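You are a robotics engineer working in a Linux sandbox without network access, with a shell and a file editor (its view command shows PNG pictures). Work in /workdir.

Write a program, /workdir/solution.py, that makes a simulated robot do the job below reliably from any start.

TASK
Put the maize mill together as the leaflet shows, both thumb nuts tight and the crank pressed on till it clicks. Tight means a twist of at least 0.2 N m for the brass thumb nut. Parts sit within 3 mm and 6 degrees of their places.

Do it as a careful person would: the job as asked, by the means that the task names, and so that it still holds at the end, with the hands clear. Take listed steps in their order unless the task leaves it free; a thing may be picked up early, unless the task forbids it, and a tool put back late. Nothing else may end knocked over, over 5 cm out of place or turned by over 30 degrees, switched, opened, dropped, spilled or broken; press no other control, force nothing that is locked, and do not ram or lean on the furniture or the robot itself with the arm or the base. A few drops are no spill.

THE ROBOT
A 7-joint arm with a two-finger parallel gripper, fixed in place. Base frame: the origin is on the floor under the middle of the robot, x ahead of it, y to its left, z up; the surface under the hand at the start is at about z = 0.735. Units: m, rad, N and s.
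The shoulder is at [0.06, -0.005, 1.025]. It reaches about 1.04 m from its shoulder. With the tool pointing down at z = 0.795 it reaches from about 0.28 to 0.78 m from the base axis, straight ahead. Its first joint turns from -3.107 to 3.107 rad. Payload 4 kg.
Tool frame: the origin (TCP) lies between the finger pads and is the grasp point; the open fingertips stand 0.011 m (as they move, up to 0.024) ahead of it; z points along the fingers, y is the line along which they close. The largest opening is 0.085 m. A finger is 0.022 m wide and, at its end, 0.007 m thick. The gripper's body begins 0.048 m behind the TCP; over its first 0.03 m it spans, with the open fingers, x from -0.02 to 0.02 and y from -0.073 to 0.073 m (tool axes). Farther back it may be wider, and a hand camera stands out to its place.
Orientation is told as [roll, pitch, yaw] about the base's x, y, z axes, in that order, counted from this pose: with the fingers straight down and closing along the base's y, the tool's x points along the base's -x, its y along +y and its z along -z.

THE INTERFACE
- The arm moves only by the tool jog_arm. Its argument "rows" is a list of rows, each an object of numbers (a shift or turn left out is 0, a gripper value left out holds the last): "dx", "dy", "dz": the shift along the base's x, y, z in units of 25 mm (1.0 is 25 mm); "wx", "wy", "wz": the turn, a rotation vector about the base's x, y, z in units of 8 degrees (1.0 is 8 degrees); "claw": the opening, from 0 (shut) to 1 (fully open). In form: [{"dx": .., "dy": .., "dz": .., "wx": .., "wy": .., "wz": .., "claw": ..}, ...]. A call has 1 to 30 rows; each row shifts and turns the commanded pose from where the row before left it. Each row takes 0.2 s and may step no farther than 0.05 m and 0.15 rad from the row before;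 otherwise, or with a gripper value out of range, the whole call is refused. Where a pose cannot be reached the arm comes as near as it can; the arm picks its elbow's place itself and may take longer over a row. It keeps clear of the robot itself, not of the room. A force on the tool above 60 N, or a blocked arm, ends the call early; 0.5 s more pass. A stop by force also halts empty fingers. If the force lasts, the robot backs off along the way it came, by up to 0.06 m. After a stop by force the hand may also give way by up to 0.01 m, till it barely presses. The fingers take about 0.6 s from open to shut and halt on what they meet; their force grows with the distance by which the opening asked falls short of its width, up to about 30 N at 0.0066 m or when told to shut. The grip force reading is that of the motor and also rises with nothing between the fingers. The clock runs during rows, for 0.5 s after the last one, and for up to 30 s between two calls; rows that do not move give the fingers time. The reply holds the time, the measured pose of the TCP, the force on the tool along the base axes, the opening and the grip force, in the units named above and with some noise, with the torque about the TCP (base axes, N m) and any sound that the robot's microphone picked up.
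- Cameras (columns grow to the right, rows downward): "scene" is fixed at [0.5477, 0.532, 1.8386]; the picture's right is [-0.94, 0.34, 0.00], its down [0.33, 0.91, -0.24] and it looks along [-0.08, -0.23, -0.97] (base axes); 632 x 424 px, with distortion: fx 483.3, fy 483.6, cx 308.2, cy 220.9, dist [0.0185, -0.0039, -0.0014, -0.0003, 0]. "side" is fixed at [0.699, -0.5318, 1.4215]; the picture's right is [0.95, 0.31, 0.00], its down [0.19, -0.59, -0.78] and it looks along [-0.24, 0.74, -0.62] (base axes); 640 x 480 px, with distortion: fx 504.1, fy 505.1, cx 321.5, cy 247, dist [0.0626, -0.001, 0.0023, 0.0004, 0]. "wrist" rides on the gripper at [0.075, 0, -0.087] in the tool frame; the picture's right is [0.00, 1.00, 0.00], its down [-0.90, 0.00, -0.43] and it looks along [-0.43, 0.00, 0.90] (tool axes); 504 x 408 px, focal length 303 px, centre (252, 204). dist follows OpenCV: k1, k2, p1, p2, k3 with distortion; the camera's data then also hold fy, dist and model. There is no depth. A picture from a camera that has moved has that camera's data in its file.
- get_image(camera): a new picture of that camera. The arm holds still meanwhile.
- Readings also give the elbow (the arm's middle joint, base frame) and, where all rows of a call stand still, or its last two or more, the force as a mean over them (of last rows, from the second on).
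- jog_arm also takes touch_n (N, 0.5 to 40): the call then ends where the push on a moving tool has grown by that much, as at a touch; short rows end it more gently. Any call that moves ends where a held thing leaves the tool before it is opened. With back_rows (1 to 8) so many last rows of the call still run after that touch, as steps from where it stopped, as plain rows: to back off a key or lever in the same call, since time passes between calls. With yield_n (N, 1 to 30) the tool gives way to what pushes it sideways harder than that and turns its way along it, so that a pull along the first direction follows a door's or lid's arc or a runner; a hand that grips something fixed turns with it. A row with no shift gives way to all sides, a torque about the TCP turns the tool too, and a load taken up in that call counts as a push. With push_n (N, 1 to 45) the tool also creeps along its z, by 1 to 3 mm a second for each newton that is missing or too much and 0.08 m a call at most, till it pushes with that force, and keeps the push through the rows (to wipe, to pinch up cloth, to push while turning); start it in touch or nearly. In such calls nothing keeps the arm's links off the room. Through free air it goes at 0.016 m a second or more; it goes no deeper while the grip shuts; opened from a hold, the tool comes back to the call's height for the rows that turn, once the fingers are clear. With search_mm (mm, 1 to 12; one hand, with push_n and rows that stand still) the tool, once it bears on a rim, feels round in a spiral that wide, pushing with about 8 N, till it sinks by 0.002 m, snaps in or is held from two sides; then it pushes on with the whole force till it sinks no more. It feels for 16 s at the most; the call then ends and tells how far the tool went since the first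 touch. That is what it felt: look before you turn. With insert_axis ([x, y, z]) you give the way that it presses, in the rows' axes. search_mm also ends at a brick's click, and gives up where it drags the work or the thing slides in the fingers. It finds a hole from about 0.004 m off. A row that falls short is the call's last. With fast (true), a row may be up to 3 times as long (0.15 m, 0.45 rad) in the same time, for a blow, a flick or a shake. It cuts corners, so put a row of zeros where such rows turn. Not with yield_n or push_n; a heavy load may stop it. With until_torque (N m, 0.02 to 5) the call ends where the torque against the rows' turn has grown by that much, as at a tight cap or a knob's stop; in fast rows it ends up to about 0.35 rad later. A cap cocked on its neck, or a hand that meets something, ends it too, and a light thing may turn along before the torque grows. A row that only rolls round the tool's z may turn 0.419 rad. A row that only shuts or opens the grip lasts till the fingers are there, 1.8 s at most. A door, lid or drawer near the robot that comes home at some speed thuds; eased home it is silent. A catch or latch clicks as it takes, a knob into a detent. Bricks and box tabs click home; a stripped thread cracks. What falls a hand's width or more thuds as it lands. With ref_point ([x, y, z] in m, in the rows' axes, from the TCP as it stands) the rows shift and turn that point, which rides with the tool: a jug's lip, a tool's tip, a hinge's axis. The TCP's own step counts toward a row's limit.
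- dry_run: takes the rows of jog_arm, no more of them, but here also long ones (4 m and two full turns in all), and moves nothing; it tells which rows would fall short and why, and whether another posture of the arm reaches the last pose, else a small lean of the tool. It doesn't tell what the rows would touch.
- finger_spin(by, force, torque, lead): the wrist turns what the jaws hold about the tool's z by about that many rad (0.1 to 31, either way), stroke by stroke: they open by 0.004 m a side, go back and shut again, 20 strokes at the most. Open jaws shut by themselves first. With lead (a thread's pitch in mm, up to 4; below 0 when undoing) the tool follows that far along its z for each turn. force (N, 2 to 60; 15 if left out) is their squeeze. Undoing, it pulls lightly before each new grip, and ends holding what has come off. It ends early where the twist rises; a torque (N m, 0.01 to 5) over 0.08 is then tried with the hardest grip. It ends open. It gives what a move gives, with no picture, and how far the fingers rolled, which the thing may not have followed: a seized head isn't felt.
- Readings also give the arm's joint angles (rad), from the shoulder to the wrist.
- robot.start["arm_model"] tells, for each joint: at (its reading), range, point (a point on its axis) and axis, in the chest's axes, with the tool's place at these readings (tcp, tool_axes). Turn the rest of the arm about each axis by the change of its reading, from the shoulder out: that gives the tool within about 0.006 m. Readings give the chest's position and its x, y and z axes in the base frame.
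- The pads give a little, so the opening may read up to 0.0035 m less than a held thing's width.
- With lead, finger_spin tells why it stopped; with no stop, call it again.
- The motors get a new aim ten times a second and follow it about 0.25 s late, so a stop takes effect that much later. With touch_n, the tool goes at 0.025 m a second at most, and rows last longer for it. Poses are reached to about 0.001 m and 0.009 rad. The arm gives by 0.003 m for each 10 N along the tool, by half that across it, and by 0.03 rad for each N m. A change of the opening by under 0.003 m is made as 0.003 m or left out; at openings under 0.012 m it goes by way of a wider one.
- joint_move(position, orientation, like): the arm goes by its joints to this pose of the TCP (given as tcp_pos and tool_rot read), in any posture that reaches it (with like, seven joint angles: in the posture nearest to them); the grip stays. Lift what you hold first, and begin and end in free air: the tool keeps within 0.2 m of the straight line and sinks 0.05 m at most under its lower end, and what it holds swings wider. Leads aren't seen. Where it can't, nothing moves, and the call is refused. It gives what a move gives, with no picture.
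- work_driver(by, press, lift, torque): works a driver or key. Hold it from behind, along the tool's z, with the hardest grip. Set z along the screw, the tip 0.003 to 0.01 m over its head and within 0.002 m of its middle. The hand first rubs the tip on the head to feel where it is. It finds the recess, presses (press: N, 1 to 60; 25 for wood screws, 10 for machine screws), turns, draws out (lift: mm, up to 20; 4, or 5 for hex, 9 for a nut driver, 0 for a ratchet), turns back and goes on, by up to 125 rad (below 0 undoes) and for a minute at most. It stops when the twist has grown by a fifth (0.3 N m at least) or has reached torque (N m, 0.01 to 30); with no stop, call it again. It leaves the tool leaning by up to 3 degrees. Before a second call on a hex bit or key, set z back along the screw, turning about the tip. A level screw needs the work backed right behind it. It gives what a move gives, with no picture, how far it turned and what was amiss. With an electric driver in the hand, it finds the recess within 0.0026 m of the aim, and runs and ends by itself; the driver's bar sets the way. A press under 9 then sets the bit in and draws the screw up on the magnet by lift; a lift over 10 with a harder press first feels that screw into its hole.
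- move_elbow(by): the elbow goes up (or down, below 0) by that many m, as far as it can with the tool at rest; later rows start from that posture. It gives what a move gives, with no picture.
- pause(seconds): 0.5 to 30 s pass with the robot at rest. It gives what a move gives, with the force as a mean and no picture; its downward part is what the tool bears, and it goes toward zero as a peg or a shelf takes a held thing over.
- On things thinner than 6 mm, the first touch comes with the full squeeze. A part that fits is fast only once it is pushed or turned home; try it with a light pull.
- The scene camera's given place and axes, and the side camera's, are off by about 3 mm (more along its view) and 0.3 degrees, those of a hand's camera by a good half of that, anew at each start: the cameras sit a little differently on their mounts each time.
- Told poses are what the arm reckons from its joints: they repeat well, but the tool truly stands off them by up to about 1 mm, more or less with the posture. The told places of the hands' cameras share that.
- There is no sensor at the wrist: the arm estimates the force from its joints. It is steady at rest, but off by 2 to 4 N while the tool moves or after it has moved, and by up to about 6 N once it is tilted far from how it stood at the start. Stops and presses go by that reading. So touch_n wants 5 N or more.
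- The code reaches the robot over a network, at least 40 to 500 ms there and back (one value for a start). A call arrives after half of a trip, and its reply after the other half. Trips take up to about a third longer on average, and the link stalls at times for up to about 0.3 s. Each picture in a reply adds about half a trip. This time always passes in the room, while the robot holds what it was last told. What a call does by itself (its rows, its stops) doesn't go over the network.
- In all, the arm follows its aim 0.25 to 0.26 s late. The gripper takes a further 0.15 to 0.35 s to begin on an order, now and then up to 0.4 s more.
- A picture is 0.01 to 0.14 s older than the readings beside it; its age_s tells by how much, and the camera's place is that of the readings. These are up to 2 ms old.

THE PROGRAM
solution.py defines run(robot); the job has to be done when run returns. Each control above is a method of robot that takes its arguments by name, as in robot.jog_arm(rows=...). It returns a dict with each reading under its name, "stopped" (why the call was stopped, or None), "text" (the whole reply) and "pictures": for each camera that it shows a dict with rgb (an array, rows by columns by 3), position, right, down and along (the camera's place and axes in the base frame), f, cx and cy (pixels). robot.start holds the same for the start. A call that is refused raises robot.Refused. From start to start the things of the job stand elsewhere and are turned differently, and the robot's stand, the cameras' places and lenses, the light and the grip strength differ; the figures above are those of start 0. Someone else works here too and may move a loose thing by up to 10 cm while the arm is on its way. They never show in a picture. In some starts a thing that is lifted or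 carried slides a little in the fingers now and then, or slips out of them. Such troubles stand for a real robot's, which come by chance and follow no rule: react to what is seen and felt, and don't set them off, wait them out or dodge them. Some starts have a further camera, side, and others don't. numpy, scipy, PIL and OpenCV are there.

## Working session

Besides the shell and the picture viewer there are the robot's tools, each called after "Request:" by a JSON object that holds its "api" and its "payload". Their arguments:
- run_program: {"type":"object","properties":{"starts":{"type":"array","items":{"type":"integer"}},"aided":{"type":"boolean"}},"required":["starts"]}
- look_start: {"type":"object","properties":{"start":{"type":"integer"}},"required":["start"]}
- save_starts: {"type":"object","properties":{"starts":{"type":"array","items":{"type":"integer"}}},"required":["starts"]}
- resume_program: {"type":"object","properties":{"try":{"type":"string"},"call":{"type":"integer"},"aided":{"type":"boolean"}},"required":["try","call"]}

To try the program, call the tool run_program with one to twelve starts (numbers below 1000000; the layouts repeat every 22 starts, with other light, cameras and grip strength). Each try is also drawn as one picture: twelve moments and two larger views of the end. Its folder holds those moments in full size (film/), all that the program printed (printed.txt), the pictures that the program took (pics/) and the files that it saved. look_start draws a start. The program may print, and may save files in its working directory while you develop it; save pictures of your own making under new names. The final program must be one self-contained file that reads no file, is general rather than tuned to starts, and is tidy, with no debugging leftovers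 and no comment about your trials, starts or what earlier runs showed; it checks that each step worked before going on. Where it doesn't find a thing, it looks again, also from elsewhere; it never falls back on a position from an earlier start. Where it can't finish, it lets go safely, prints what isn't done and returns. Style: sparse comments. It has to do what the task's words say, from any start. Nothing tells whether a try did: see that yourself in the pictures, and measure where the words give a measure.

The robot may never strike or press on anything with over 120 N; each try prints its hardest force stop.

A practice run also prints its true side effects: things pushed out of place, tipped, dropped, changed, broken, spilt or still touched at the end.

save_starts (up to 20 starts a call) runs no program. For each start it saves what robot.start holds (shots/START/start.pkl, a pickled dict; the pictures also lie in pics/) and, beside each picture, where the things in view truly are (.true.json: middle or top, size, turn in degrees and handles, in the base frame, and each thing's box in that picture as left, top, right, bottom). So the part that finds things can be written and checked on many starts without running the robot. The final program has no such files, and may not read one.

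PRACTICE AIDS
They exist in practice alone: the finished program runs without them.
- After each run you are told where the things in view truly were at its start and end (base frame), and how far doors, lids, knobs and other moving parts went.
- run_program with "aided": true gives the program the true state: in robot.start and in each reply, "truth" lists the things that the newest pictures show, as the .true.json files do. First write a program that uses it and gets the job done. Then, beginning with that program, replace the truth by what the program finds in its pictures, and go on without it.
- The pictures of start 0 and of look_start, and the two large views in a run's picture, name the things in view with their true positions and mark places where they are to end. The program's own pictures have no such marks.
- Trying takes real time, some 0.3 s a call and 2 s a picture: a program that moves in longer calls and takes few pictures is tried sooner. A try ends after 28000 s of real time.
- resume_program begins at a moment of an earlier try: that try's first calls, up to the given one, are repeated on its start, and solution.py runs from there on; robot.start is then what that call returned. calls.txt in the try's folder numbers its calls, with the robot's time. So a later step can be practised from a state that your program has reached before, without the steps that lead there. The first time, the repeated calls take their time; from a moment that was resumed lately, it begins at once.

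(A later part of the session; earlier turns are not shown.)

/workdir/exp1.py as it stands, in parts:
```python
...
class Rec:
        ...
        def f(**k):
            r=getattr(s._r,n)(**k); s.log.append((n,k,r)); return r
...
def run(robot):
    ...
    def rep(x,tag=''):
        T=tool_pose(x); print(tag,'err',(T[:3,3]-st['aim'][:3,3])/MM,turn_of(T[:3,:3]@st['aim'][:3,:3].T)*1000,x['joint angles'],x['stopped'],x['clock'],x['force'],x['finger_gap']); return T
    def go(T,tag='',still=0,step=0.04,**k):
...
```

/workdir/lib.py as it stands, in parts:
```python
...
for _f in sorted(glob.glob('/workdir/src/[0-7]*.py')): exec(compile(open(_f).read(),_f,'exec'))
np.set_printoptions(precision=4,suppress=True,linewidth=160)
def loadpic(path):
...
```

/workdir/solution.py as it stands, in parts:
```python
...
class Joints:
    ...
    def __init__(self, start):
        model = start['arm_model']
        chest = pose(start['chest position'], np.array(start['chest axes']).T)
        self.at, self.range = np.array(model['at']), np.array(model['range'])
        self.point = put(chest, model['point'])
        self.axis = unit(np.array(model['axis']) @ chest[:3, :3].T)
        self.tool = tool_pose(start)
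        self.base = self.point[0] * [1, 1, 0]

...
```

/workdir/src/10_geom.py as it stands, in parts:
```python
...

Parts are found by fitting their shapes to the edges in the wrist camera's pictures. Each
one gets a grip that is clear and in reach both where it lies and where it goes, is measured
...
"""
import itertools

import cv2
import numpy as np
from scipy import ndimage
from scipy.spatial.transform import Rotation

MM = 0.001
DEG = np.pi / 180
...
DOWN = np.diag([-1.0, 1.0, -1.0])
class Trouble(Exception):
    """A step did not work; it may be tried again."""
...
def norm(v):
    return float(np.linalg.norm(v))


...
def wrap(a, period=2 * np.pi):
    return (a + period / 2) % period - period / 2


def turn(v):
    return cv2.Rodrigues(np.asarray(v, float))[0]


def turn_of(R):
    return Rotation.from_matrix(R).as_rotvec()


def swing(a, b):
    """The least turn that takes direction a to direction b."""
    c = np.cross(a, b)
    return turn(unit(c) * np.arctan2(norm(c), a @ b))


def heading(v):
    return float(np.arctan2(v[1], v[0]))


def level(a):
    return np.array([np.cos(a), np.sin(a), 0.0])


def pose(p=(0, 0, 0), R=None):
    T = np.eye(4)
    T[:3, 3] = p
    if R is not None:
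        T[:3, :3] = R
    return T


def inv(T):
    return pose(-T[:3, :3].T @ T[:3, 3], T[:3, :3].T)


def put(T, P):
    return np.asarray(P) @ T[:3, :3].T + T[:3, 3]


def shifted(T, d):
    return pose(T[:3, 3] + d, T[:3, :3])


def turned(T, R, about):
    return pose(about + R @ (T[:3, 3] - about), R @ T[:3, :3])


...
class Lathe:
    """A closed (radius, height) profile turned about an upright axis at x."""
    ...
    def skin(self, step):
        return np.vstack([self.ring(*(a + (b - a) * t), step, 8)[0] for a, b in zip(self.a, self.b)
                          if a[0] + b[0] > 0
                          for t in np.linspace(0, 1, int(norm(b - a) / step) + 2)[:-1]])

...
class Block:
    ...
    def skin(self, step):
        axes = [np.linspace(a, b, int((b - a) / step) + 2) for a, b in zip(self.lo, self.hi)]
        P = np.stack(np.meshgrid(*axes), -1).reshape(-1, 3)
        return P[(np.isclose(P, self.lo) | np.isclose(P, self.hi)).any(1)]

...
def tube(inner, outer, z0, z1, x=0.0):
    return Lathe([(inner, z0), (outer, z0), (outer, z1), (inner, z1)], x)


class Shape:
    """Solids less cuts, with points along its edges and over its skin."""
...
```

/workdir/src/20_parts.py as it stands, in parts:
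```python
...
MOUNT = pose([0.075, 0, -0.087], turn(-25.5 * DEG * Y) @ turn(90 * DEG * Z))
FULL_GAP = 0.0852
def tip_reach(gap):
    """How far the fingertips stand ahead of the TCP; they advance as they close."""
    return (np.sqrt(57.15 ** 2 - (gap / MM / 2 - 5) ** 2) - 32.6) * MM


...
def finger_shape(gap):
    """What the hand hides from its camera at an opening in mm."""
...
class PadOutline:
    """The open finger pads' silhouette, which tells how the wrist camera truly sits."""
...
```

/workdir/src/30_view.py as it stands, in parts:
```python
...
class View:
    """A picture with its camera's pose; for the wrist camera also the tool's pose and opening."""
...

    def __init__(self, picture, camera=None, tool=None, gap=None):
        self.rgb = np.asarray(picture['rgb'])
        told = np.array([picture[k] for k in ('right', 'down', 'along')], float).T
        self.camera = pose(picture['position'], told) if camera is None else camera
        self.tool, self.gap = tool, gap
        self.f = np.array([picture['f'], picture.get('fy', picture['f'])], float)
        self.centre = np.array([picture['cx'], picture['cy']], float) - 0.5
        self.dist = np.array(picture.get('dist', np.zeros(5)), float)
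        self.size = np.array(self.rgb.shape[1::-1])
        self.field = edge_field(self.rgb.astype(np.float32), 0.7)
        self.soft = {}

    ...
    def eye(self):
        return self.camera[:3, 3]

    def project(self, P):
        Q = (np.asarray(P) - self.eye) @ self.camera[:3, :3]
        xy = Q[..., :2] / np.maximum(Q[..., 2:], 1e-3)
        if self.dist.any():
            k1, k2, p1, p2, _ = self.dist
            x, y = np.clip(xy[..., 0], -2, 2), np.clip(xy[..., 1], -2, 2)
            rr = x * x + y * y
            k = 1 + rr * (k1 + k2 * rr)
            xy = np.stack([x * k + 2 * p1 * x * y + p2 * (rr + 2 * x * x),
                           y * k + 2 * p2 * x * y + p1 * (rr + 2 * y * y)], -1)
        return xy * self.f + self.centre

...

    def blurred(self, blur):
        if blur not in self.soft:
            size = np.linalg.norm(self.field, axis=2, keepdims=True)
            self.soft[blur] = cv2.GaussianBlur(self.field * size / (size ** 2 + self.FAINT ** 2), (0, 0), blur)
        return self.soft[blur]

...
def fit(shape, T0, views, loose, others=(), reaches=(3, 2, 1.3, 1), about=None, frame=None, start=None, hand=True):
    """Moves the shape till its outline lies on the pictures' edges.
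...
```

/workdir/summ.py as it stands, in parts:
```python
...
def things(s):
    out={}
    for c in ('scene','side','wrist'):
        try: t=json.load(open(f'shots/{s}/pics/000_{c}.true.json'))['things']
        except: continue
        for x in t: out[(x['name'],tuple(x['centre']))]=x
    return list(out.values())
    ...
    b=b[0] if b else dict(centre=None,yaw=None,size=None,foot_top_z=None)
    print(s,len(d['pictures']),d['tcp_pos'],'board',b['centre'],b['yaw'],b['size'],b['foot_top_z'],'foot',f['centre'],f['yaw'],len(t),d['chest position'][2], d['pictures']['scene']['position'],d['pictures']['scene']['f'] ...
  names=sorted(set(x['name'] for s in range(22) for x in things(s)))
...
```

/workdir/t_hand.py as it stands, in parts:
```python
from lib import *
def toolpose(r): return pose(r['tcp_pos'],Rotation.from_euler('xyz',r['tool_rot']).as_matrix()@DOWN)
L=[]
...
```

View /workdir/v/a.png

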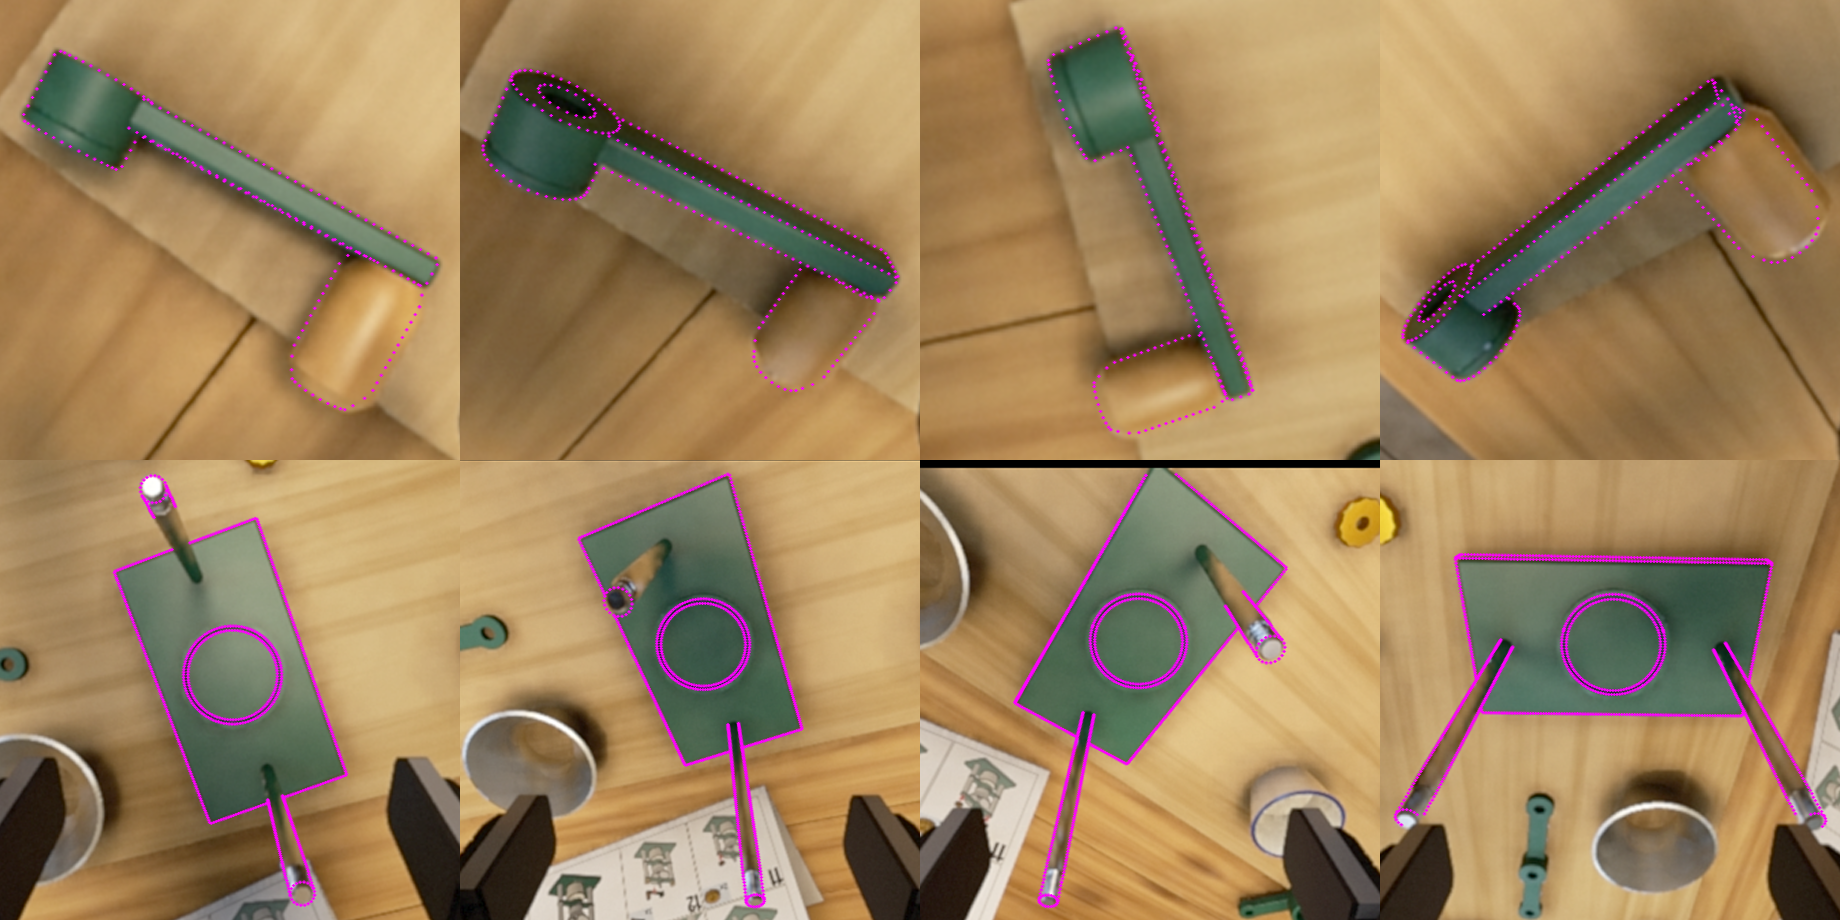

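```bash
cd /workdir && cat > src/25_kinds.py <<'E'


# ---------------------------------------------------------------- the parts

TABLE, BOARD_TOP = 0.735, 0.744
ROD_X, ROD_TOP = 75, 197
BOARD = Shape([Block(-430, 430, -170, 170, -9, 0)], step=10)
HOLDER = Shape([Block(-16, 16, -16, 16, 0, 10)])
LEAFLET_WIDTH, LEAFLET_HEIGHT, LEAFLET_LEAN = 0.42, 0.3, 30 * DEG


class Grip:
    """The tool's pose in a part's frame, the width between the pads there, and a cost."""

    def __init__(self, T, width, cost):
        self.T, self.width, self.cost = T, width, cost

    def spun(self, angle, about=0 * X):
        return Grip(turned(self.T, turn(Z * angle), about), self.width, self.cost)


def across(radius, z0, z1, lows, leans, depths=(12,), x=0, cost=0.0):
    """Grips across a round stretch. The fingertips end at a height in lows; above 0 the camera leans low."""
    grips = []
    for low, lean, depth in itertools.product(lows, leans, depths):
        c, s = np.cos(lean * DEG), abs(np.sin(lean * DEG)) + 1e-6
        at = low + depth * c + 11 * s
        touch = min(z1, at + min((38 - depth) / c, 11 / s)) - max(z0, at - min(depth / c, 11 / s))
        if touch > 5 and (lean or depth == depths[0]):
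            R = turn(-lean * DEG * Y) @ DOWN
            p = np.array([x, 0, at]) * MM - R[:, 2] * (tip_reach(2 * radius * MM) - depth * MM)
            grips.append(Grip(pose(p, R), 2 * radius * MM, cost + 25 / touch + (abs(lean) / 40) ** 1.5))
    return grips


def pinch(radius, height, flare, depth=17):
    """Grips on a flaring wall at its rim."""
    grips = []
    for flip, lean in itertools.product((0, np.pi), (0, -15, 15)):
        R = turn(-flare * DEG * X) @ DOWN @ turn(flip * Z) @ turn(lean * DEG * Y)
        p = np.array([0, radius, height]) * MM - R[:, 2] * (tip_reach(3 * MM) - depth * MM)
        grips.append(Grip(pose(p, R), 3 * MM, 1 + abs(lean) / 10))
    return grips


def all_round(grips, x=0):
    return [g.spun(a, X * x * MM) for g in grips for a in np.arange(0, 360, 15) * DEG]


def arms(root, half_width, thickness):
    return [s for side in (-1, 1) for s in (
        Block(side * root, side * (ROD_X - 5.8), -half_width, half_width, 0, thickness),
        tube(5.5, 12.85, 0, thickness, side * ROD_X))]


class Kind:
    """A sort of part.

    period: the turn about its axis after which it looks the same (0: it is round).
    seat, mouth: the heights over the board of its underside when in place, and when it first meets its guide.
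    grips: to fit it with; spare: further ones, only to stand it up with.
    """

    def __init__(self, name, shape, period, seat=0, mouth=0, grips=(), spare=(), colour=None, flips=False):
        self.name, self.shape, self.period, self.colour, self.flips = name, shape, period, colour, flips
        self.seat, self.mouth, self.grips, self.spare = seat * MM, mouth * MM, grips, spare
        self.height = shape.skin[:, 2].max()


def pillar(name, height, seat, lows, leans):
    return Kind(name, Shape([tube(5.05, 10.6, 0, height)]), 0, seat, ROD_TOP, across(10, 0, height, lows, leans),
                across(10, 0, height, (height / 2 - 10,), (-60, -45, -30, 30, 45), (1,)), flips=True)


FOOT = Kind('foot', Shape([Block(-100.6, 100.6, -55.3, 55.3, 0, 12), tube(32.8, 35.9, 11, 16.8)] + [
    Lathe([(0, 5), (4.6, 5), (4.6, 183), (3.5, 183), (3.5, ROD_TOP), (0, ROD_TOP)], x) for x in (-ROD_X, ROD_X)]),
    np.pi, colour='green')
CUP = Kind('cup', Shape([Lathe([(0, 0), (30.85, 0), (39.8, 48), (40.8, 48), (40.8, 51), (37.45, 51), (28.95, 4),
                                (0, 4)])]), 0, 12, 17, pinch(39, 51, 10.5))
SHORT = pillar('short pillar', 62, 12, (26, 34), (46, 52))
CHAMBER = Kind('chamber', Shape(
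    arms(26.5, 10.85, 9.35) + [Block(s * 7, s * 22, -3.1, 3.1, 0, 8.3) for s in (-1, 1)] + [
        Lathe([(21.1, 0), (29.95, 0), (29.95, 28), (25.55, 28), (25.55, 8.35), (21.1, 8.35)]), tube(5.55, 9.7, 0, 10.2)],
    [Block(-6.1, 6.1, s * 22, s * 32, 20, 40) for s in (-1, 1)]), np.pi, 74, ROD_TOP,
    all_round(across(29.5, 0, 28, (3,), (0, -15, 15, -30, 30))), colour='green')
RING = Kind('ring', Shape([Lathe([(16.8, 0), (23.25, 0), (23.25, 30), (19.45, 30)])] + [
    Block(-4.35, 4.35, s * 21, s * 29.3, 12, 17.6) for s in (-1, 1)]), np.pi, 82, 102,
    all_round(across(23, 0, 30, (22,), (0, -8, 8), (4,))), all_round(across(23, 0, 30, (3,), (0, -30, 30))))
SPINDLE = Kind('spindle', Shape([Lathe([(0, 0), (4.95, 0), (4.95, 10), (9.1, 10), (9.1, 14), (4.95, 14), (4.95, 136),
                                        (4, 138), (0, 138)])]), 0, 74, 84,
               across(4.7, 14, 138, (95,), (0, -15, 15, -30, 30)))
CONE = Kind('cone', Shape([Lathe([(5.3, 0), (14.55, 0), (10.3, 25), (10.3, 50), (5.3, 50)])]), 0, 88, 212,
            across(10.5, 25, 50, (26, 30), (35, 42, 48)), across(10.5, 25, 50, (24,), (-45, -30, 0, 30, 45), (1,)))
HOPPER = Kind('hopper', Shape([Lathe([(25.3, 0), (26.8, 0), (26.8, 19), (52, 57), (49.9, 57), (25.3, 19)])]),
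              0, 102, 112, pinch(50, 57, 33))
LONG = pillar('long pillar', 82, 82, (56, 60), (0, -15, 15, -30, 30, 46))
BRIDGE = Kind('bridge', Shape(arms(6.4, 8.7, 9.7) + [tube(5.4, 13.6, 0, 22)]), np.pi, 164, 212,
              all_round(across(13.2, 0, 22, (3,), (0, -15, 15, -30, 30))), colour='green')
NUT = Kind('nut', Shape([tube(3.95, 13.75, 0, 14)]), 0, 183, ROD_TOP, across(13.3, 0, 14, (2.5,), (0,)),
           across(13.3, 0, 14, (2.5,), (0, -15, 15, -30, 30, -45), (2, 8)), colour='brass', flips=True)
CRANK = Kind('crank', Shape([
    Lathe([(5.8, 0), (12.9, 0), (12.9, 17.6), (0, 17.6), (0, 14), (5.8, 14)]), Block(8, 88, -7.1, 7.1, 0.3, 7.8),
    Lathe([(0, 7.8), (10, 7.8), (12.6, 12), (12.6, 36), (9, 42), (0, 42)], 80.5)]), 2 * np.pi, 198, 212,
    all_round(across(12.8, 0, 17.6, (2,), (0, -15, 15))),
    all_round(across(12.6, 11, 38, (10, 16), (0, -30, 30, -45, 45, -60), (1, 5), x=80.5), 80.5), colour='green')

# The leaflet's order, each with the side of the mill that it goes to.
ORDER = [(CUP, 0), (SHORT, -1), (SHORT, 1), (CHAMBER, 0), (RING, 0), (SPINDLE, 0), (CONE, 0), (HOPPER, 0),
         (LONG, -1), (LONG, 1), (BRIDGE, 0), (NUT, -1), (NUT, 1), (CRANK, 0)]
E
cat > src/40_arm.py <<'E'


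# ---------------------------------------------------------------- the arm

def tool_pose(reply):
    return pose(reply['tcp_pos'], Rotation.from_euler('xyz', reply['tool_rot']).as_matrix() @ DOWN)


class Reach:
    """What the arm can do with its elbow up."""

    def __init__(self, start):
        model = start['arm_model']
        chest = pose(start['chest position'], np.array(start['chest axes']).T)
        self.shoulder, elbow, wrist = put(chest, model['point'])[[1, 3, 5]]
        self.upper, self.fore = norm(elbow - self.shoulder), norm(wrist - elbow)
        self.hand = norm(put(chest, model['tcp']) - wrist)
        self.limit = np.array(model['range'])[:, 1]
        self.near, self.far = (norm(self.upper * X + self.fore * level(a)) for a in (self.limit[3] - 0.02, 0.3))

    def wrist(self, T):
        return T[:3, 3] - self.hand * T[:3, 2] - self.shoulder

    def joints(self, T):
        w = self.wrist(T)
        d = np.clip(norm(w), self.near, self.far)
        bend = np.arccos((d * d - self.upper ** 2 - self.fore ** 2) / (2 * self.upper * self.fore))
        lift = np.arccos(w[2] / norm(w)) - np.arcsin(self.fore * np.sin(bend) / d)
        M = (turn(Z * heading(w)) @ turn(Y * (lift + bend))).T @ T[:3, :3] @ turn(Z * np.pi)
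        q5, q6, q7 = -heading(M[:, 2]), np.arccos(np.clip(M[2, 2], -1, 1)), -np.arctan2(M[2, 1], -M[2, 0])
        if abs(q5) > 2.0:
            q5, q6, q7 = wrap(q5 + np.pi), -q6, wrap(q7 + np.pi)
        return np.array([heading(w), lift, 0, bend, q5, q6, q7])

    def strain(self, T):
        """A cost that rises towards the limits, and is infinite beyond them."""
        d, q = norm(self.wrist(T)), self.joints(T)
        spare = np.array([(d - self.near) / 0.03, (self.far - d) / 0.02, (self.limit[5] - 0.08 - abs(q[5])) / 0.15,
                          (self.limit[6] - 0.2 - abs(q[6])) / 0.35])
        if spare.min() < 0:
            return np.inf
        return 2 * np.exp(-spare).sum() + np.exp(-max(q[5], 0) / 0.3) + 0.5 * (q[4] / 1.5) ** 2

    def drawn_in(self, T):
        """The pose, moved to or from the shoulder's axis as far as the arm's length asks."""
        w = self.wrist(T)
        least, most = (np.sqrt(max(d * d - w[2] ** 2, 0.15 ** 2)) for d in (self.near, self.far))
        r = norm(w[:2])
        return shifted(T, level(heading(w)) * (np.clip(r, least, most) - r))

    def attitude(self, T, q7):
        """The tool's lean and twist, as seen from the shoulder and unwound like the last joint."""
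        R = turn(-Z * heading(T[:3, 3] - self.shoulder)) @ T[:3, :3]
        lean = swing(-Z, R[:, 2])
        twist = heading((lean.T @ R @ DOWN)[:, 0])
        return np.r_[turn_of(lean)[:2], q7 - np.pi + wrap(twist - q7 + np.pi)]

    def between(self, A, q7, B):
        """Poses from A to B that keep the last joint off its stop."""
        a, b = self.attitude(A, q7), self.attitude(B, self.joints(B)[6])
        n = int(max(norm(B[:3, 3] - A[:3, 3]) / 0.025, norm(b - a) / 0.2)) + 1
        path = []
        for t in np.linspace(0, 1, n + 1):
            p, c = A[:3, 3] + t * (B[:3, 3] - A[:3, 3]), a + t * (b - a)
            path.append(pose(p, turn(Z * heading(p - self.shoulder)) @ turn(c * [1, 1, 0]) @ turn(Z * c[2]) @ DOWN))
        return path


class Arm:
    """The robot's controls. Rows count from the commanded pose, which is kept in aim."""

    def __init__(self, robot):
        self.robot, self.reach, self.mount = robot, Reach(robot.start), MOUNT
        self.read(robot.start)
        self.aim = self.at

    def read(self, reply):
        self.reply, self.at = reply, tool_pose(reply)
        self.gap, self.q = reply['finger_gap'], np.array(reply['joint angles'])
        self.force = np.array(reply.get('mean force', reply['force']))

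    def call(self, control, **arguments):
        """A control that moves the arm by itself."""
        self.read(getattr(self.robot, control)(**arguments))
        self.aim = self.at
        note(control, arguments, self.reply['text'])  #D
        return self.reply['text']

    def jog(self, path, step=0.04, rest=0, **how):
        """Runs through the poses; tells whether it got to the end."""
        rows, ends, a = [], [], self.aim
        for b in path:
            shift, spin = b[:3, 3] - a[:3, 3], turn_of(b[:3, :3] @ a[:3, :3].T)
            n = int(max(norm(shift) / step, norm(spin) / 0.14) * 0.999) + 1
            row = np.r_[shift / 0.025, spin / (8 * DEG)] / n
            rows += [dict(zip(('dx', 'dy', 'dz', 'wx', 'wy', 'wz'), row.round(6).tolist()))] * n
            ends += [pose(a[:3, 3] + shift * t, turn(spin * t) @ a[:3, :3]) for t in np.arange(1, n + 1) / n]
            a = b
        rows, ends = rows + [{}] * rest, ends + [a] * rest
        for i in range(0, len(rows), 30):
            self.read(self.robot.jog_arm(rows=rows[i:i + 30], **how))
            self.aim = ends[i:i + 30][-1]
            if self.reply['stopped'] or 'out of reach' in self.reply['text']:
                note('  halted', self.reply['stopped'], self.force, self.q, (self.at - self.aim)[:3, 3] / MM)  #D
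                self.aim = self.at
                return False
        if 'push_n' in how or 'yield_n' in how:
            self.aim = self.at
        return True

    def shift(self, d, **how):
        return self.jog([shifted(self.aim, d)], **how)

    def settle(self, T, point=0 * X, within=0.35 * MM):
        """In free air: brings the measured pose to T, above all a point given in the tool's frame."""
        for k in range(5):
            spin = turn_of(T[:3, :3] @ self.at[:3, :3].T)
            off = put(T, point) - put(self.at, point)
            askew = k < 2 and norm(spin) > 0.007
            if not askew and norm(off * [1, 1, 0.5]) < within:
                break
            goal = shifted(self.aim, off if norm(off) > MM else 0.7 * off)
            if not self.jog([turned(goal, turn(spin), put(goal, point)) if askew else goal], 0.01):
                raise Trouble('the arm was stopped while lining up')
        note('  settled', k, off / MM, spin * 1000)  #D

    def open(self, gap):
        self.read(self.robot.jog_arm(rows=[{'claw': float(np.clip(gap / FULL_GAP, 0, 1))}]))

    def look(self):
        reply = self.robot.get_image(camera='wrist')
        self.read(reply)
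        return View(reply['pictures']['wrist'], self.at @ self.mount, self.at, self.gap)

    def calibrate(self, views):
        """Finds how the camera sits on the hand, from the open fingers in these views."""
        found = fit(PadOutline(), np.eye(4), [v.from_camera(MOUNT, None) for v in views], [2, 2, 2, 0.15, 0.15, 0.15],
                    reaches=(6, 4, 3, 2, 1.3, 1))
        note('mount', found.score, found.T[:3, 3] / MM, turn_of(found.T[:3, :3]) / DEG)  #D
        self.mount = inv(found.T) @ MOUNT
        return [v.from_camera(v.tool @ self.mount, v.tool) for v in views]
E
python - <<'E'
s=open('/workdir/src/30_view.py').read()
s=s.replace('''    def project(self, P):''','''    def from_camera(self, camera, tool):
        other = copy.copy(self)
        other.camera, other.tool = camera, tool
        return other

    def in_tool_frame(self):
        return self.from_camera(inv(self.tool) @ self.camera, np.eye(4))

    def project(self, P):''')
open('/workdir/src/30_view.py','w').write(s)
s=open('/workdir/src/10_geom.py').read()
s=s.replace("import itertools\n","import copy\nimport itertools\n").replace("from scipy import ndimage\n","from scipy import ndimage\nfrom scipy.spatial import cKDTree\n")
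open('/workdir/src/10_geom.py','w').write(s)
s=open('/workdir/lib.py').read()
s=s.replace("np.set_printoptions","def note(*a): pass\nnp.set_printoptions")
open('/workdir/lib.py','w').write(s)
E
python - <<'E'
import time; t=time.time()
from lib import *
print(time.time()-t)
for k,_ in ORDER: print(k.name,len(k.grips),len(k.spare),len(k.shape.skin),len(k.shape.edge))
log=pickle.load(open('runs/004_start0/log.pkl','rb'))
R=Reach(log[0][2]); print(R.__dict__)
for n,k,r in log[1:24]: print(n,np.array(r['joint angles']),R.joints(tool_pose(r)).round(2),round(R.strain(tool_pose(r)),2), r['elbow'][2])
print(log[-1][2].keys(), log[-2][2].keys(), log[-2][2]['mean force'])
E
```

```text
0.4556150436401367
cup 6 0 1906 684
short pillar 4 5 432 106
short pillar 4 5 432 106
chamber 120 0 1927 915
ring 72 72 694 307
spindle 5 0 384 136
cone 6 5 419 117
hopper 6 0 1964 524
long pillar 12 5 552 106
long pillar 12 5 552 106
bridge 120 0 1117 520
nut 1 11 199 126
nut 1 11 199 126
crank 72 528 743 370
{'shoulder': array([ 0.0602, -0.0053,  1.0249]), 'upper': 0.4208108738576463, 'fore': 0.31437871070180373, 'hand': 0.3095000646203511, 'limit': array([3.0543, 2.1991, 3.0543, 2.5307, 3.0543, 2.042 , 3.0543]), 'near': 0.24951145423792512, 'far': 0.7271081749082764}
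joint_move [-0.262  0.63  -1.319  1.438  0.609  1.531  2.546] [0.49 0.32 0.   1.46 0.   1.36 3.09] inf 1.368
jog_arm [-0.66   0.859 -1.143  1.121  0.754  1.574  2.841] [-0.18  0.61  0.    1.15 -0.    1.38 -2.96] inf 1.304
jog_arm [-0.565  0.74  -0.824  1.134  0.524  1.466  1.405] [-0.17  0.61  0.    1.16  0.    1.37  1.74] 0.14 1.3388
jog_arm [-0.415  0.654 -0.459  1.141  0.276  1.403 -0.007] [-0.17  0.61  0.    1.16 -0.    1.38  0.17] 0.06 1.3601
jog_arm [-0.284  0.621 -0.192  1.148  0.113  1.381 -0.944] [-0.17  0.61  0.    1.16 -0.    1.37 -0.88] 0.07 1.3679
jog_arm [-0.518  0.703 -0.693  1.14   0.431  1.436  0.942] [-0.17  0.61  0.    1.16  0.    1.37  1.22] 0.08 1.3481
jog_arm [-1.061  0.436 -1.007  2.044  1.295  0.194  2.185] [-0.28  0.25  0.    2.07 -1.32  0.21 -1.62] 0.97 1.408
jog_arm [ 0.031  0.723 -0.347  1.302  0.962  1.539  1.007] [0.23 0.69 0.   1.31 0.77 1.42 1.11] 0.21 1.3419
jog_arm [-0.843  1.018 -0.883  0.929 -0.051  1.607  1.778] [-0.53  0.86  0.    0.96 -0.67  1.73  2.13] 0.85 1.25
jog_arm [-0.63   0.796 -1.005  1.138  0.651  1.511  2.896] [-0.17  0.6   0.    1.17 -0.    1.37 -2.97] inf 1.3229
jog_arm [-0.929  1.604 -2.396  1.618  1.559  1.772  3.061] [-0.48  0.44  0.    1.64 -0.74  0.93 -1.64] 0.23 1.016
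jog_arm [-0.543  1.072 -1.445  0.894  1.087  1.962  2.601] [-0.13  0.74  0.    0.93  0.07  1.63  3.11] inf 1.232
jog_arm [-0.134  1.304 -1.171  0.059  1.227  1.976  3.081] [-0.11  1.17  0.    0.3   0.07  1.83  3.1 ] inf 1.1421
jog_arm [-0.871  0.84  -1.658  1.861  0.74   1.58   2.012] [0.06 0.22 0.   1.89 0.05 1.2  2.9 ] inf 1.3101
jog_arm [-0.499  0.73  -1.571  1.885  0.611  1.44   1.721] [ 0.46  0.21  0.    1.91 -0.03  1.2   2.53] 0.83 1.3432
move_elbow [ 0.145  0.222 -0.36   1.904  0.047  1.199  2.457] [ 0.46  0.21  0.    1.91 -0.03  1.2   2.53] 0.83 1.436
jog_arm [-0.04   0.422 -0.848  2.101  0.531  0.962  3.067] [ 0.62  0.29  0.    2.11  0.18  0.85 -2.83] 1.98 1.4111Traceback (most recent call last):
  File "<stdin>", line 7, in <module>
KeyError: 'joint angles'
```

```bash
cd /workdir && python - <<'E'
from lib import *
log=pickle.load(open('runs/004_start0/log.pkl','rb'))
r=[r for n,k,r in log if n=='get_image'][0]
print({k:v for k,v in r.items() if k!='pictures'}); print({k:v for k,v in r['pictures']['wrist'].items() if k!='rgb'})
print(log[-1][2].keys(), log[-2][2].keys(), log[-2][2]['mean force'])
for s in range(40):
    d=pickle.load(open(f'shots/{s}/start.pkl','rb'))
    print(s,d['finger_gap'],d['tcp_pos'],d['tool_rot'],np.round(d['joint angles'],1),'dist' in d['pictures']['wrist'],d['pictures']['wrist']['f'],end=' | ' if s%2==0 else '\n')
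E
```

```text
{'stopped': None, 'text': 'taken', 'taken': '', 'truth': [{'name': 'mill foot', 'centre': [0.471, 0.282, 0.843], 'size': [0.2, 0.11, 0.197], 'yaw': -129.0, 'tilt': 0, 'foot_top_z': [0.744, 0.941]}, {'name': 'enamel meal cup', 'centre': [0.342, 0.45, 0.769], 'size': [0.08, 0.08, 0.051], 'yaw': -60.0, 'tilt': 0, 'foot_top_z': [0.744, 0.795]}, {'name': 'mill chamber', 'centre': [0.292, 0.614, 0.758], 'size': [0.174, 0.058, 0.028], 'yaw': -167.0, 'tilt': 0, 'foot_top_z': [0.744, 0.772]}, {'name': 'grinding ring', 'centre': [0.1, 0.39, 0.759], 'size': [0.046, 0.059, 0.03], 'yaw': 88.0, 'tilt': 0, 'foot_top_z': [0.744, 0.774]}, {'name': 'mill spindle', 'centre': [0.768, 0.098, 0.813], 'size': [0.018, 0.018, 0.138], 'yaw': -45.0, 'tilt': 0, 'foot_top_z': [0.744, 0.882]}, {'name': 'grinding cone', 'centre': [0.037, 0.502, 0.769], 'size': [0.028, 0.028, 0.05], 'yaw': -25.0, 'tilt': 0, 'foot_top_z': [0.744, 0.794]}, {'name': 'mill hopper', 'centre': [0.619, 0.21, 0.772], 'size': [0.1, 0.1, 0.057], 'yaw': -45.0, 'tilt': 0, 'foot_top_z': [0.744, 0.801]}, {'name': 'mill bridge', 'centre': [0.602, 0.079, 0.755], 'size': [0.174, 0.026, 0.022], 'yaw': -48.0, 'tilt': 0, 'foot_top_z': [0.744, 0.766]}, {'name': 'short mill pillar', 'centre': [0.356, 0.136, 0.775], 'size': [0.02, 0.02, 0.062], 'yaw': -60.0, 'tilt': 0, 'foot_top_z': [0.744, 0.806]}, {'name': 'long mill pillar', 'centre': [0.228, 0.461, 0.785], 'size': [0.02, 0.02, 0.082], 'yaw': -45.0, 'tilt': 0, 'foot_top_z': [0.744, 0.826]}, {'name': 'short mill pillar', 'centre': [0.136, 0.605, 0.775], 'size': [0.02, 0.02, 0.062], 'yaw': -92.0, 'tilt': 0, 'foot_top_z': [0.744, 0.806]}, {'name': 'long mill pillar', 'centre': [0.135, 0.553, 0.785], 'size': [0.02, 0.02, 0.082], 'yaw': -45.0, 'tilt': 0, 'foot_top_z': [0.744, 0.826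]}, {'name': 'mill crank', 'centre': [0.63, -0.09, 0.756], 'size': [0.106, 0.026, 0.042], 'yaw': 53.0, 'tilt': 90, 'foot_top_z': [0.742, 0.77]}, {'name': 'brass thumb nut', 'centre': [0.319, 0.215, 0.751], 'size': [0.027, 0.027, 0.014], 'yaw': 139.0, 'tilt': 0, 'foot_top_z': [0.744, 0.758]}, {'name': 'brass thumb nut', 'centre': [0.261, 0.207, 0.751], 'size': [0.027, 0.027, 0.014], 'yaw': 48.0, 'tilt': 0, 'foot_top_z': [0.744, 0.758]}, {'name': 'mill parts board', 'centre': [0.406, 0.279, 0.745], 'size': [0.86, 0.34, 0.019], 'yaw': -45.0, 'tilt': 0, 'foot_top_z': [0.735, 0.754]}]}
{'position': array([0.2922, 0.0868, 0.987 ]), 'right': array([-0.8731,  0.4815, -0.0761]), 'down': array([0.444 , 0.8498, 0.2843]), 'along': array([ 0.2016,  0.2144, -0.9557]), 'f': 303.2, 'cx': 252.0, 'cy': 204.0, 'age_s': 0.035}
dict_keys(['stopped', 'text', 'clock', 'tcp_pos', 'tool_rot', 'force', 'mean force', 'ft_torque', 'finger_gap', 'grasp_force', 'joint angles', 'elbow', "joints allow a turn about the tool's z of", 'chest position', 'chest axes', 'truth', 'pictures']) dict_keys(['stopped', 'text', 'clock', 'tcp_pos', 'tool_rot', 'force', 'mean force', 'ft_torque', 'finger_gap', 'grasp_force', 'joint angles', 'elbow', "joints allow a turn about the tool's z of", 'chest position', 'chest axes', 'truth', 'pictures']) [1.65, -0.01, 1.49]
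0 0.0852 [0.4918, 0.2037, 1.0144] [0.0, 0.0, 0.0] [ 0.1  0.5 -0.6  1.4  0.3  1.3  2.5] False 303.2 | 1 0.0853 [0.5114, -0.1841, 1.0239] [0.0, 0.0, 0.0] [ 0.   0.5  0.7  1.4 -0.3  1.4 -2.5] False 303.2
2 0.0853 [0.0073, 0.3765, 1.0813] [0.003, 0.0, 0.002] [ 1.7  0.2 -0.   1.6  0.   1.4  1.4] False 303.2 | 3 0.0853 [0.4545, 0.0681, 1.0688] [0.0, 0.0, 0.0] [-0.6  0.4 -1.1  1.5  0.4  1.5  2.6] False 303.2
4 0.0852 [0.4143, 0.2719, 1.0683] [0.0, 0.0, 0.0] [ 0.5  0.3 -0.2  1.4  0.1  1.4  2.4] False 303.2 | 5 0.0851 [0.5029, -0.2069, 1.0421] [0.0, 0.0, 0.0] [-0.1  0.5  0.6  1.3 -0.3  1.4 -2.5] False 303.2
6 0.0851 [0.4903, -0.2344, 1.0413] [0.0, -0.002, -0.002] [-0.1  0.5  0.7  1.3 -0.3  1.4 -2.4] False 303.2 | 7 0.0853 [0.0447, 0.4578, 1.0202] [0.0, 0.0, 0.0] [ 1.6  0.4 -0.   1.5  0.   1.3  1.5] False 303.2
8 0.0852 [0.4712, 0.159, 1.0442] [0.0, 0.0, 0.0] [-0.2  0.4 -0.8  1.4  0.3  1.4  2.5] False 303.2 | 9 0.0853 [0.4448, 0.3127, 1.0395] [0.0, 0.0, 0.002] [ 0.6  0.5 -0.1  1.3  0.   1.4  2.4] False 303.2
10 0.0853 [-0.0053, 0.4691, 1.022] [0.0, 0.0, 0.001] [ 1.7  0.4 -0.1  1.4  0.   1.3  1.4] False 303.2 | 11 0.0853 [0.477, 0.0731, 1.0653] [0.0, -0.002, 0.002] [-0.5  0.5 -1.1  1.4  0.4  1.5  2.6] False 303.2
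12 0.0852 [0.0029, -0.3763, 1.0998] [0.0, 0.0, 0.0] [-1.7  0.2  0.   1.5 -0.   1.5 -1.4] False 303.2 | 13 0.0852 [0.3659, 0.2785, 1.0057] [0.0, 0.0, 0.0] [ 0.6  0.3 -0.2  1.6  0.1  1.2  2.4] False 303.2
14 0.0853 [0.0147, -0.3758, 1.0661] [0.0, 0.0, 0.0] [-1.7  0.2  0.   1.6 -0.   1.4 -1.4] False 303.2 | 15 0.0851 [0.0942, 0.4499, 1.0592] [0.0, 0.0, 0.0] [ 1.5  0.3  0.1  1.4 -0.   1.4  1.7] False 303.2
16 0.0851 [0.3824, -0.2548, 1.013] [0.002, 0.0, -0.003] [-0.4  0.3  0.3  1.6 -0.1  1.2 -2.4] False 303.2 | 17 0.0853 [0.4225, -0.1795, 1.0898] [0.0, 0.0, -0.002] [ 0.   0.2  0.6  1.5 -0.1  1.5 -2.5] False 303.2
18 0.0853 [0.3498, -0.298, 1.0936] [0.0, 0.002, 0.0] [-0.8  0.2  0.   1.4  0.   1.5 -2.3] False 303.2 | 19 0.0853 [0.4808, 0.2529, 1.0259] [0.0, 0.0, 0.0] [ 0.3  0.5 -0.5  1.3  0.2  1.4  2.4] False 303.2
20 0.0851 [0.4358, 0.1469, 1.0898] [0.0, 0.0, 0.001] [-0.4  0.4 -1.1  1.4  0.4  1.5  2.4] False 303.2 | 21 0.0853 [0.3379, 0.3116, 1.0266] [0.0, 0.0, 0.0] [ 0.8  0.3 -0.   1.6  0.   1.3  2.3] False 303.2
22 0.0851 [0.428, 0.1623, 1.0821] [0.003, 0.0, -0.001] [-0.2  0.3 -0.8  1.5  0.2  1.4  2.5] False 303.2 | 23 0.0851 [0.324, 0.3273, 1.0692] [0.005, -0.003, 0.0] [ 0.9  0.3 -0.   1.5  0.   1.4  2.2] False 303.2
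24 0.0851 [0.446, 0.0956, 1.0998] [0.0, -0.002, 0.0] [-0.5  0.3 -1.   1.4  0.3  1.5  2.6] False 303.2 | 25 0.0852 [0.3555, -0.2915, 1.0536] [0.002, 0.0, 0.002] [-0.8  0.3  0.   1.5 -0.   1.4 -2.3] False 303.2
26 0.0852 [0.4201, 0.1874, 1.1022] [0.002, 0.0, 0.002] [ 0.1  0.3 -0.5  1.4  0.1  1.5  2.5] False 303.2 | 27 0.0852 [0.4573, 0.3309, 1.0356] [0.0, 0.0, -0.002] [ 0.6  0.5 -0.1  1.2  0.1  1.4  2.4] False 303.2
28 0.0851 [0.3907, -0.2426, 1.1032] [0.0, -0.002, 0.0] [-0.3  0.2  0.4  1.4 -0.1  1.5 -2.4] False 303.2 | 29 0.0853 [0.1483, 0.4419, 1.0414] [0.002, -0.002, 0.0] [ 1.4  0.3 -0.   1.4  0.   1.3  1.8] False 303.2
30 0.0851 [0.1785, 0.4238, 1.0301] [0.0, 0.0, 0.0] [ 1.3  0.3  0.   1.5 -0.   1.3  1.8] False 303.2 | 31 0.0852 [0.436, 0.146, 1.0388] [0.0, -0.002, 0.002] [-0.4  0.4 -1.1  1.6  0.4  1.4  2.4] False 303.2
32 0.0853 [-0.0006, 0.3761, 1.0621] [0.0, 0.0, 0.0] [ 1.7  0.2 -0.   1.6  0.   1.4  1.4] False 303.2 | 33 0.0851 [0.3767, 0.2635, 1.0063] [0.0, 0.0, 0.0] [ 0.5  0.3 -0.2  1.6  0.1  1.2  2.4] False 303.2
34 0.0853 [0.2627, -0.3308, 1.0436] [0.0, -0.001, 0.0] [-1.   0.2  0.1  1.6 -0.   1.3 -2.1] False 303.2 | 35 0.0852 [0.0798, 0.4528, 0.9971] [0.0, 0.0, 0.0] [ 1.5  0.4 -0.1  1.5  0.   1.2  1.6] False 303.2
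36 0.0853 [0.3814, -0.3003, 1.0283] [-0.002, 0.0, 0.0] [-0.6  0.3  0.2  1.5 -0.1  1.3 -2.3] False 303.2 | 37 0.0853 [0.2983, 0.3502, 0.9963] [0.0, 0.0, 0.0] [ 0.9  0.3 -0.1  1.6  0.   1.2  2.2] False 303.2
38 0.0853 [0.4302, 0.1625, 1.0961] [0.0, 0.0, 0.0] [-0.3  0.4 -1.1  1.4  0.4  1.5  2.4] False 303.2 | 39 0.0853 [0.2999, 0.3486, 1.0779] [0.0, 0.0, 0.002] [ 1.   0.3  0.   1.4 -0.   1.4  2.2] False 303.2
```

```bash
cd /workdir && python - <<'E'
s=open('src/40_arm.py').read()
s=s.replace('''        self.read(robot.start)
        self.aim = self.at
''','''        self.read(robot.start)
        self.aim = self.at
        self.told_mount = inv(self.reach.first) @ View(robot.start['pictures']['wrist']).camera
''')
s=s.replace('''        reply = self.robot.get_image(camera='wrist')
        self.read(reply)
        return View(reply['pictures']['wrist'], self.at @ self.mount, self.at, self.gap)
''','''        view = View(self.robot.get_image(camera='wrist')['pictures']['wrist'], self.gap)
        self.at = view.camera @ inv(self.told_mount)
        return view.from_camera(self.at @ self.mount, self.at)
''')
s=s.replace('''        self.hand = norm(put(chest, model['tcp']) - wrist)
''','''        self.first = chest @ pose(model['tcp'], np.array(model['tool_axes']).T)
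        self.hand = norm(self.first[:3, 3] - wrist)
''')
open('src/40_arm.py','w').write(s)
s=open('src/30_view.py').read()
s=s.replace('''    def __init__(self, picture, camera=None, tool=None, gap=None):''','''    def __init__(self, picture, gap=None):''')
s=s.replace('''        self.camera = pose(picture['position'], told) if camera is None else camera
        self.tool, self.gap = tool, gap
''','''        self.camera = pose(picture['position'], Rotation.from_matrix(told).as_matrix())
        self.tool, self.gap = None, gap
''')
open('src/30_view.py','w').write(s)
E
cat > src/35_find.py <<'E'


# ---------------------------------------------------------------- finding things

class Map:
    """A level grid onto which pictures are laid; its columns run along the frame's x."""

    def __init__(self, frame, half_x, half_y, cell):
        self.frame, self.cell = frame, cell
        self.size = np.ceil(np.array([half_x, half_y]) / cell / 4).astype(int) * 8

    def place(self, column, row, z):
        xy = (np.stack([column, row], -1) - (self.size - 1) / 2) * self.cell
        return put(self.frame, np.concatenate([xy, 0 * xy[..., :1]], -1)) * [1, 1, 0] + z * Z

    def lay(self, view, image, z):
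        """The image as if all of it lay at height z, and where it has something to show."""
        coarse = np.meshgrid(*(np.arange(-4.5, n + 8, 8) for n in self.size))
        uv = np.clip(view.project(self.place(*coarse, z)), -2000, 3000).astype(np.float32)
        uv = cv2.resize(uv, None, fx=8, fy=8)[8:-8, 8:-8]
        return cv2.remap(image, uv, None, cv2.INTER_LINEAR), cv2.remap(view.clear(), uv, None, cv2.INTER_NEAREST)

    def rise(self, views, shade, z, cap):
        """The mean gradient over the views of a colour measure, its size limited to cap."""
        total, count = 0, 0.5
        for view in views:
            laid, shown = self.lay(view, shade(view.rgb.astype(np.float32) + 8), z)
            shown = cv2.erode(shown, np.ones((5, 5)))
            laid = cv2.GaussianBlur(laid, (0, 0), 1)
            g = np.dstack([cv2.Scharr(laid, cv2.CV_32F, *d, scale=1 / 32) for d in ((1, 0), (0, 1))])
            total += g * (shown / np.sqrt((g * g).sum(2) + cap ** 2))[..., None]
            count += shown
        return total / np.sqrt(count)[..., None]

    def match(self, field, P, V):
        """For each cell: the sum over points P (from that cell) of the field along their vectors V."""
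        at = P[:, :2] / self.cell
        half = np.ceil(np.abs(at).max(0)).astype(int) + 1
        kernel = np.zeros((2, 2 * half[1] + 1, 2 * half[0] + 1), np.float32)
        low = np.floor(at).astype(int)
        for corner in itertools.product((0, 1), (0, 1)):
            column, row = (low + corner + half).T
            for k in (0, 1):
                np.add.at(kernel[k], (row, column), V[:, k] * (1 - np.abs(low + corner - at)).prod(1))
        return sum(cv2.filter2D(np.ascontiguousarray(field[..., k]), -1, kernel[k], borderType=cv2.BORDER_CONSTANT)
                   for k in (0, 1))

    def best(self, field, P, V, yaws, z):
        """The best level pose for points with vectors, and its score."""
        found = []
        for yaw in yaws:
            R = turn(Z * yaw)
            _, score, _, cell = cv2.minMaxLoc(self.match(field, P @ R.T, V @ R.T))
            found.append((score / len(P), pose(self.place(*cell, z), self.frame[:3, :3] @ R)))
        return max(found, key=lambda f: f[0])


def find_board(views):
    """The board is yellower than the table. Its y points away from the robot."""
    grid = Map(pose(0.3 * X), 0.85, 1.05, 6 * MM)
    field = grid.rise(views, lambda c: np.clip(c[..., 1] / c[..., 0], 0, 1) * (c[..., 2] < 0.8 * c[..., 1] + 8),
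                      BOARD_TOP, 0.006)
    top = BOARD.edge[:, 2] > -MM / 10
    P, V = BOARD.edge[top], np.cross(Z, BOARD.along[top])
    V = -V * np.sign((P * V).sum(1))[:, None]
    score, T = grid.best(field, P, V, np.arange(0, 180, 1.5) * DEG, BOARD_TOP)
    return score, T if T[:3, 1] @ T[:3, 3] > 0 else T @ pose(R=turn(Z * np.pi))
E
python - <<'E'
s=open('/workdir/src/30_view.py').read()
s=s.replace('''    def blurred(self, blur):''','''    def clear(self):
        """1 where the picture shows the room, 0 on the hand and the border."""
        if 'clear' not in self.kept:
            mask = np.zeros(self.rgb.shape[:2], np.float32)
            mask[2:-2, 2:-2] = 1
            for block in finger_shape(round(self.gap / MM)).solids if self.tool is not None else ():
                corners = put(self.tool, list(itertools.product(*zip(block.lo - MM, block.hi + MM))))
                cv2.fillConvexPoly(mask, cv2.convexHull(np.int32(np.clip(self.project(corners), -5000, 5000))), 0)
            self.kept['clear'] = mask
        return self.kept['clear']

    def blurred(self, blur):''').replace('self.soft','self.kept')
open('/workdir/src/30_view.py','w').write(s)
E
cat > truth.py <<'E'
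from lib import *
from summ import things
def true_board(s):
    t=things(s%22)+(things(s%22+22) if s%22<18 else []); sp=[x for x in t if 'spindle' in x['name']]
    b=[x for x in t if 'board' in x['name']]
    b=b[0] if b else dict(yaw=sp[0]['yaw'],centre=np.array(sp[0]['centre'])-turn(Z*sp[0]['yaw']*DEG)@[.385,.125,0])
    return pose([*b['centre'][:2],.744],turn(Z*b['yaw']*DEG))
E
cat > t_board.py <<'E'
from truth import *
for s in range(40):
    d=pickle.load(open(f'shots/{s}/start.pkl','rb')); t=time.time()
    sc,T=find_board([View(d['pictures']['scene'])])
    E=inv(true_board(s))@T
    print(s,round(sc,2),(E[:2,3]/MM).round(),round(heading(E[:,0])/DEG,1),round(time.time()-t,1),end=' | ' if s%4<3 else '\n')
E
python t_board.py
```

```text
0 0.66 [-1. -1.] -0.0 1.0 | 1 0.62 [-3. -7.] -0.0 0.9 | 2 0.57 [-7.  1.] -0.0 1.0 | 3 0.6 [4. 5.] -0.5 0.9
4 0.61 [3. 1.] -0.0 0.9 | 5 0.57 [-5.  1.] -0.5 0.9 | 6 0.52 [-1. -1.] -0.0 0.9 | 7 0.67 [-8.  7.] -0.0 0.9
8 0.66 [-4.  6.] -0.0 0.9 | 9 0.67 [-1. -7.] -0.0 0.9 | 10 0.69 [12.  1.] -0.0 0.9 | 11 0.73 [0. 3.] 0.5 0.9
12 0.7 [-1. -4.] -0.0 0.9 | 13 0.55 [-2. -5.] -1.0 0.9 | 14 0.69 [-7.  7.] -0.0 0.9 | 15 0.61 [-0. -4.] -0.0 0.9
16 0.66 [-5.  3.] 1.0 0.9 | 17 0.66 [2. 0.] -0.0 1.0 | 18 0.68 [1. 3.] -0.0 1.0 | 19 0.63 [ 1. -2.] -0.0 1.0
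20 0.46 [2. 1.] -0.0 0.9 | 21 0.56 [-9. -4.] -0.0 1.0 | 22 0.6 [ 8. -9.] 1.5 0.9 | 23 0.59 [-3.  5.] -0.0 0.9
24 0.66 [2. 1.] -0.0 0.9 | 25 0.63 [10.  5.] -0.5 0.9 | 26 0.6 [-6.  1.] -0.0 0.9 | 27 0.69 [-5.  7.] -0.5 0.9
28 0.61 [ 5. -1.] -0.0 0.9 | 29 0.61 [-0. -1.] -0.0 0.9 | 30 0.67 [-4. -3.] -0.0 0.9 | 31 0.55 [ 7. 10.] -0.0 0.9
32 0.71 [-5.  1.] -0.0 0.9 | 33 0.63 [ 4. -1.] 0.5 0.9 | 34 0.58 [-1. -4.] -0.0 0.9 | 35 0.63 [6. 3.] -1.0 0.9
36 0.55 [-7. -5.] -0.0 0.9 | 37 0.39 [-51.  -4.] 1.5 0.9 | 38 0.72 [-11.  -9.] 1.0 0.9 | 39 0.67 [2. 0.] -0.0 0.9
```

```bash
cd /workdir && cat > dev.py <<'E'


import pickle, time
NOTES = []
LOG = []
def note(*a):
    np.set_printoptions(precision=2, suppress=True, linewidth=200)
    NOTES.append(f'[{len(LOG)-1}] ' + ' '.join(f'{x:.3f}' if isinstance(x, float) else str(x) for x in a))
class Rec:
    def __init__(s, robot):
        s._r = robot; s.start = robot.start; s.Refused = robot.Refused; s.keep('start', {}, robot.start)
    def keep(s, n, k, r):
        r = dict(r); r['pictures'] = {c: {a: b for a, b in p.items() if a != 'rgb'} for c, p in r.get('pictures', {}).items()}
        LOG.append((n, k, r))
    def __getattr__(s, n):
        def f(**k):
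            r = getattr(s._r, n)(**k); s.keep(n, k, r); return r
        return f
STATES = {}
FITS = []
_run = run
def run(robot):
    t = time.process_time()
    try:
        _run(Rec(robot))
    except Exception:
        import traceback; note(traceback.format_exc()); print(traceback.format_exc()[-600:])
    finally:
        note('cpu', time.process_time() - t)
        pickle.dump(dict(log=LOG, states=STATES, fits=FITS), open('log.pkl', 'wb'))
        open('notes.txt', 'w').write('\n'.join(NOTES) + '\n')
E
cat > exp2.py <<'E'


def survey_poses(board):
    rows = [(-0.05, 0, np.linspace(-0.36, 0.36, 5)), (-0.07, 25, np.linspace(0.36, -0.36, 5))]
    return [board @ pose([u, v, 0.255], turn(lean * DEG * X) @ turn(-Z * np.pi / 2) @ DOWN)
            for v, lean, us in rows for u in us]

def run(robot):
    arm = Arm(robot)
    _, board = find_board([View(robot.start['pictures']['scene'])])
    views = []
    for T in survey_poses(board):
        T = arm.reach.drawn_in(T)
        ok = arm.jog(arm.reach.between(arm.aim, arm.q[6], T)[1:], 0.05)
        views.append(arm.look())
        note(ok, arm.q, arm.reach.joints(T), (arm.at - T)[:3, 3] / MM, turn_of(arm.at[:3, :3] @ T[:3, :3].T) * 1000, turn_of(arm.at[:3, :3] @ tool_pose(arm.reply)[:3, :3].T) * 1000, (arm.at - tool_pose(arm.reply))[:3, 3] / MM)
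    robot.get_image(camera='scene')
    arm.calibrate(views)
    import os
    note(os.getcwd(), os.path.exists('/workdir/lib.py'), os.cpu_count())
E
cat src/[0-4]*.py exp2.py dev.py > solution.py
```

```text
(no output)
```

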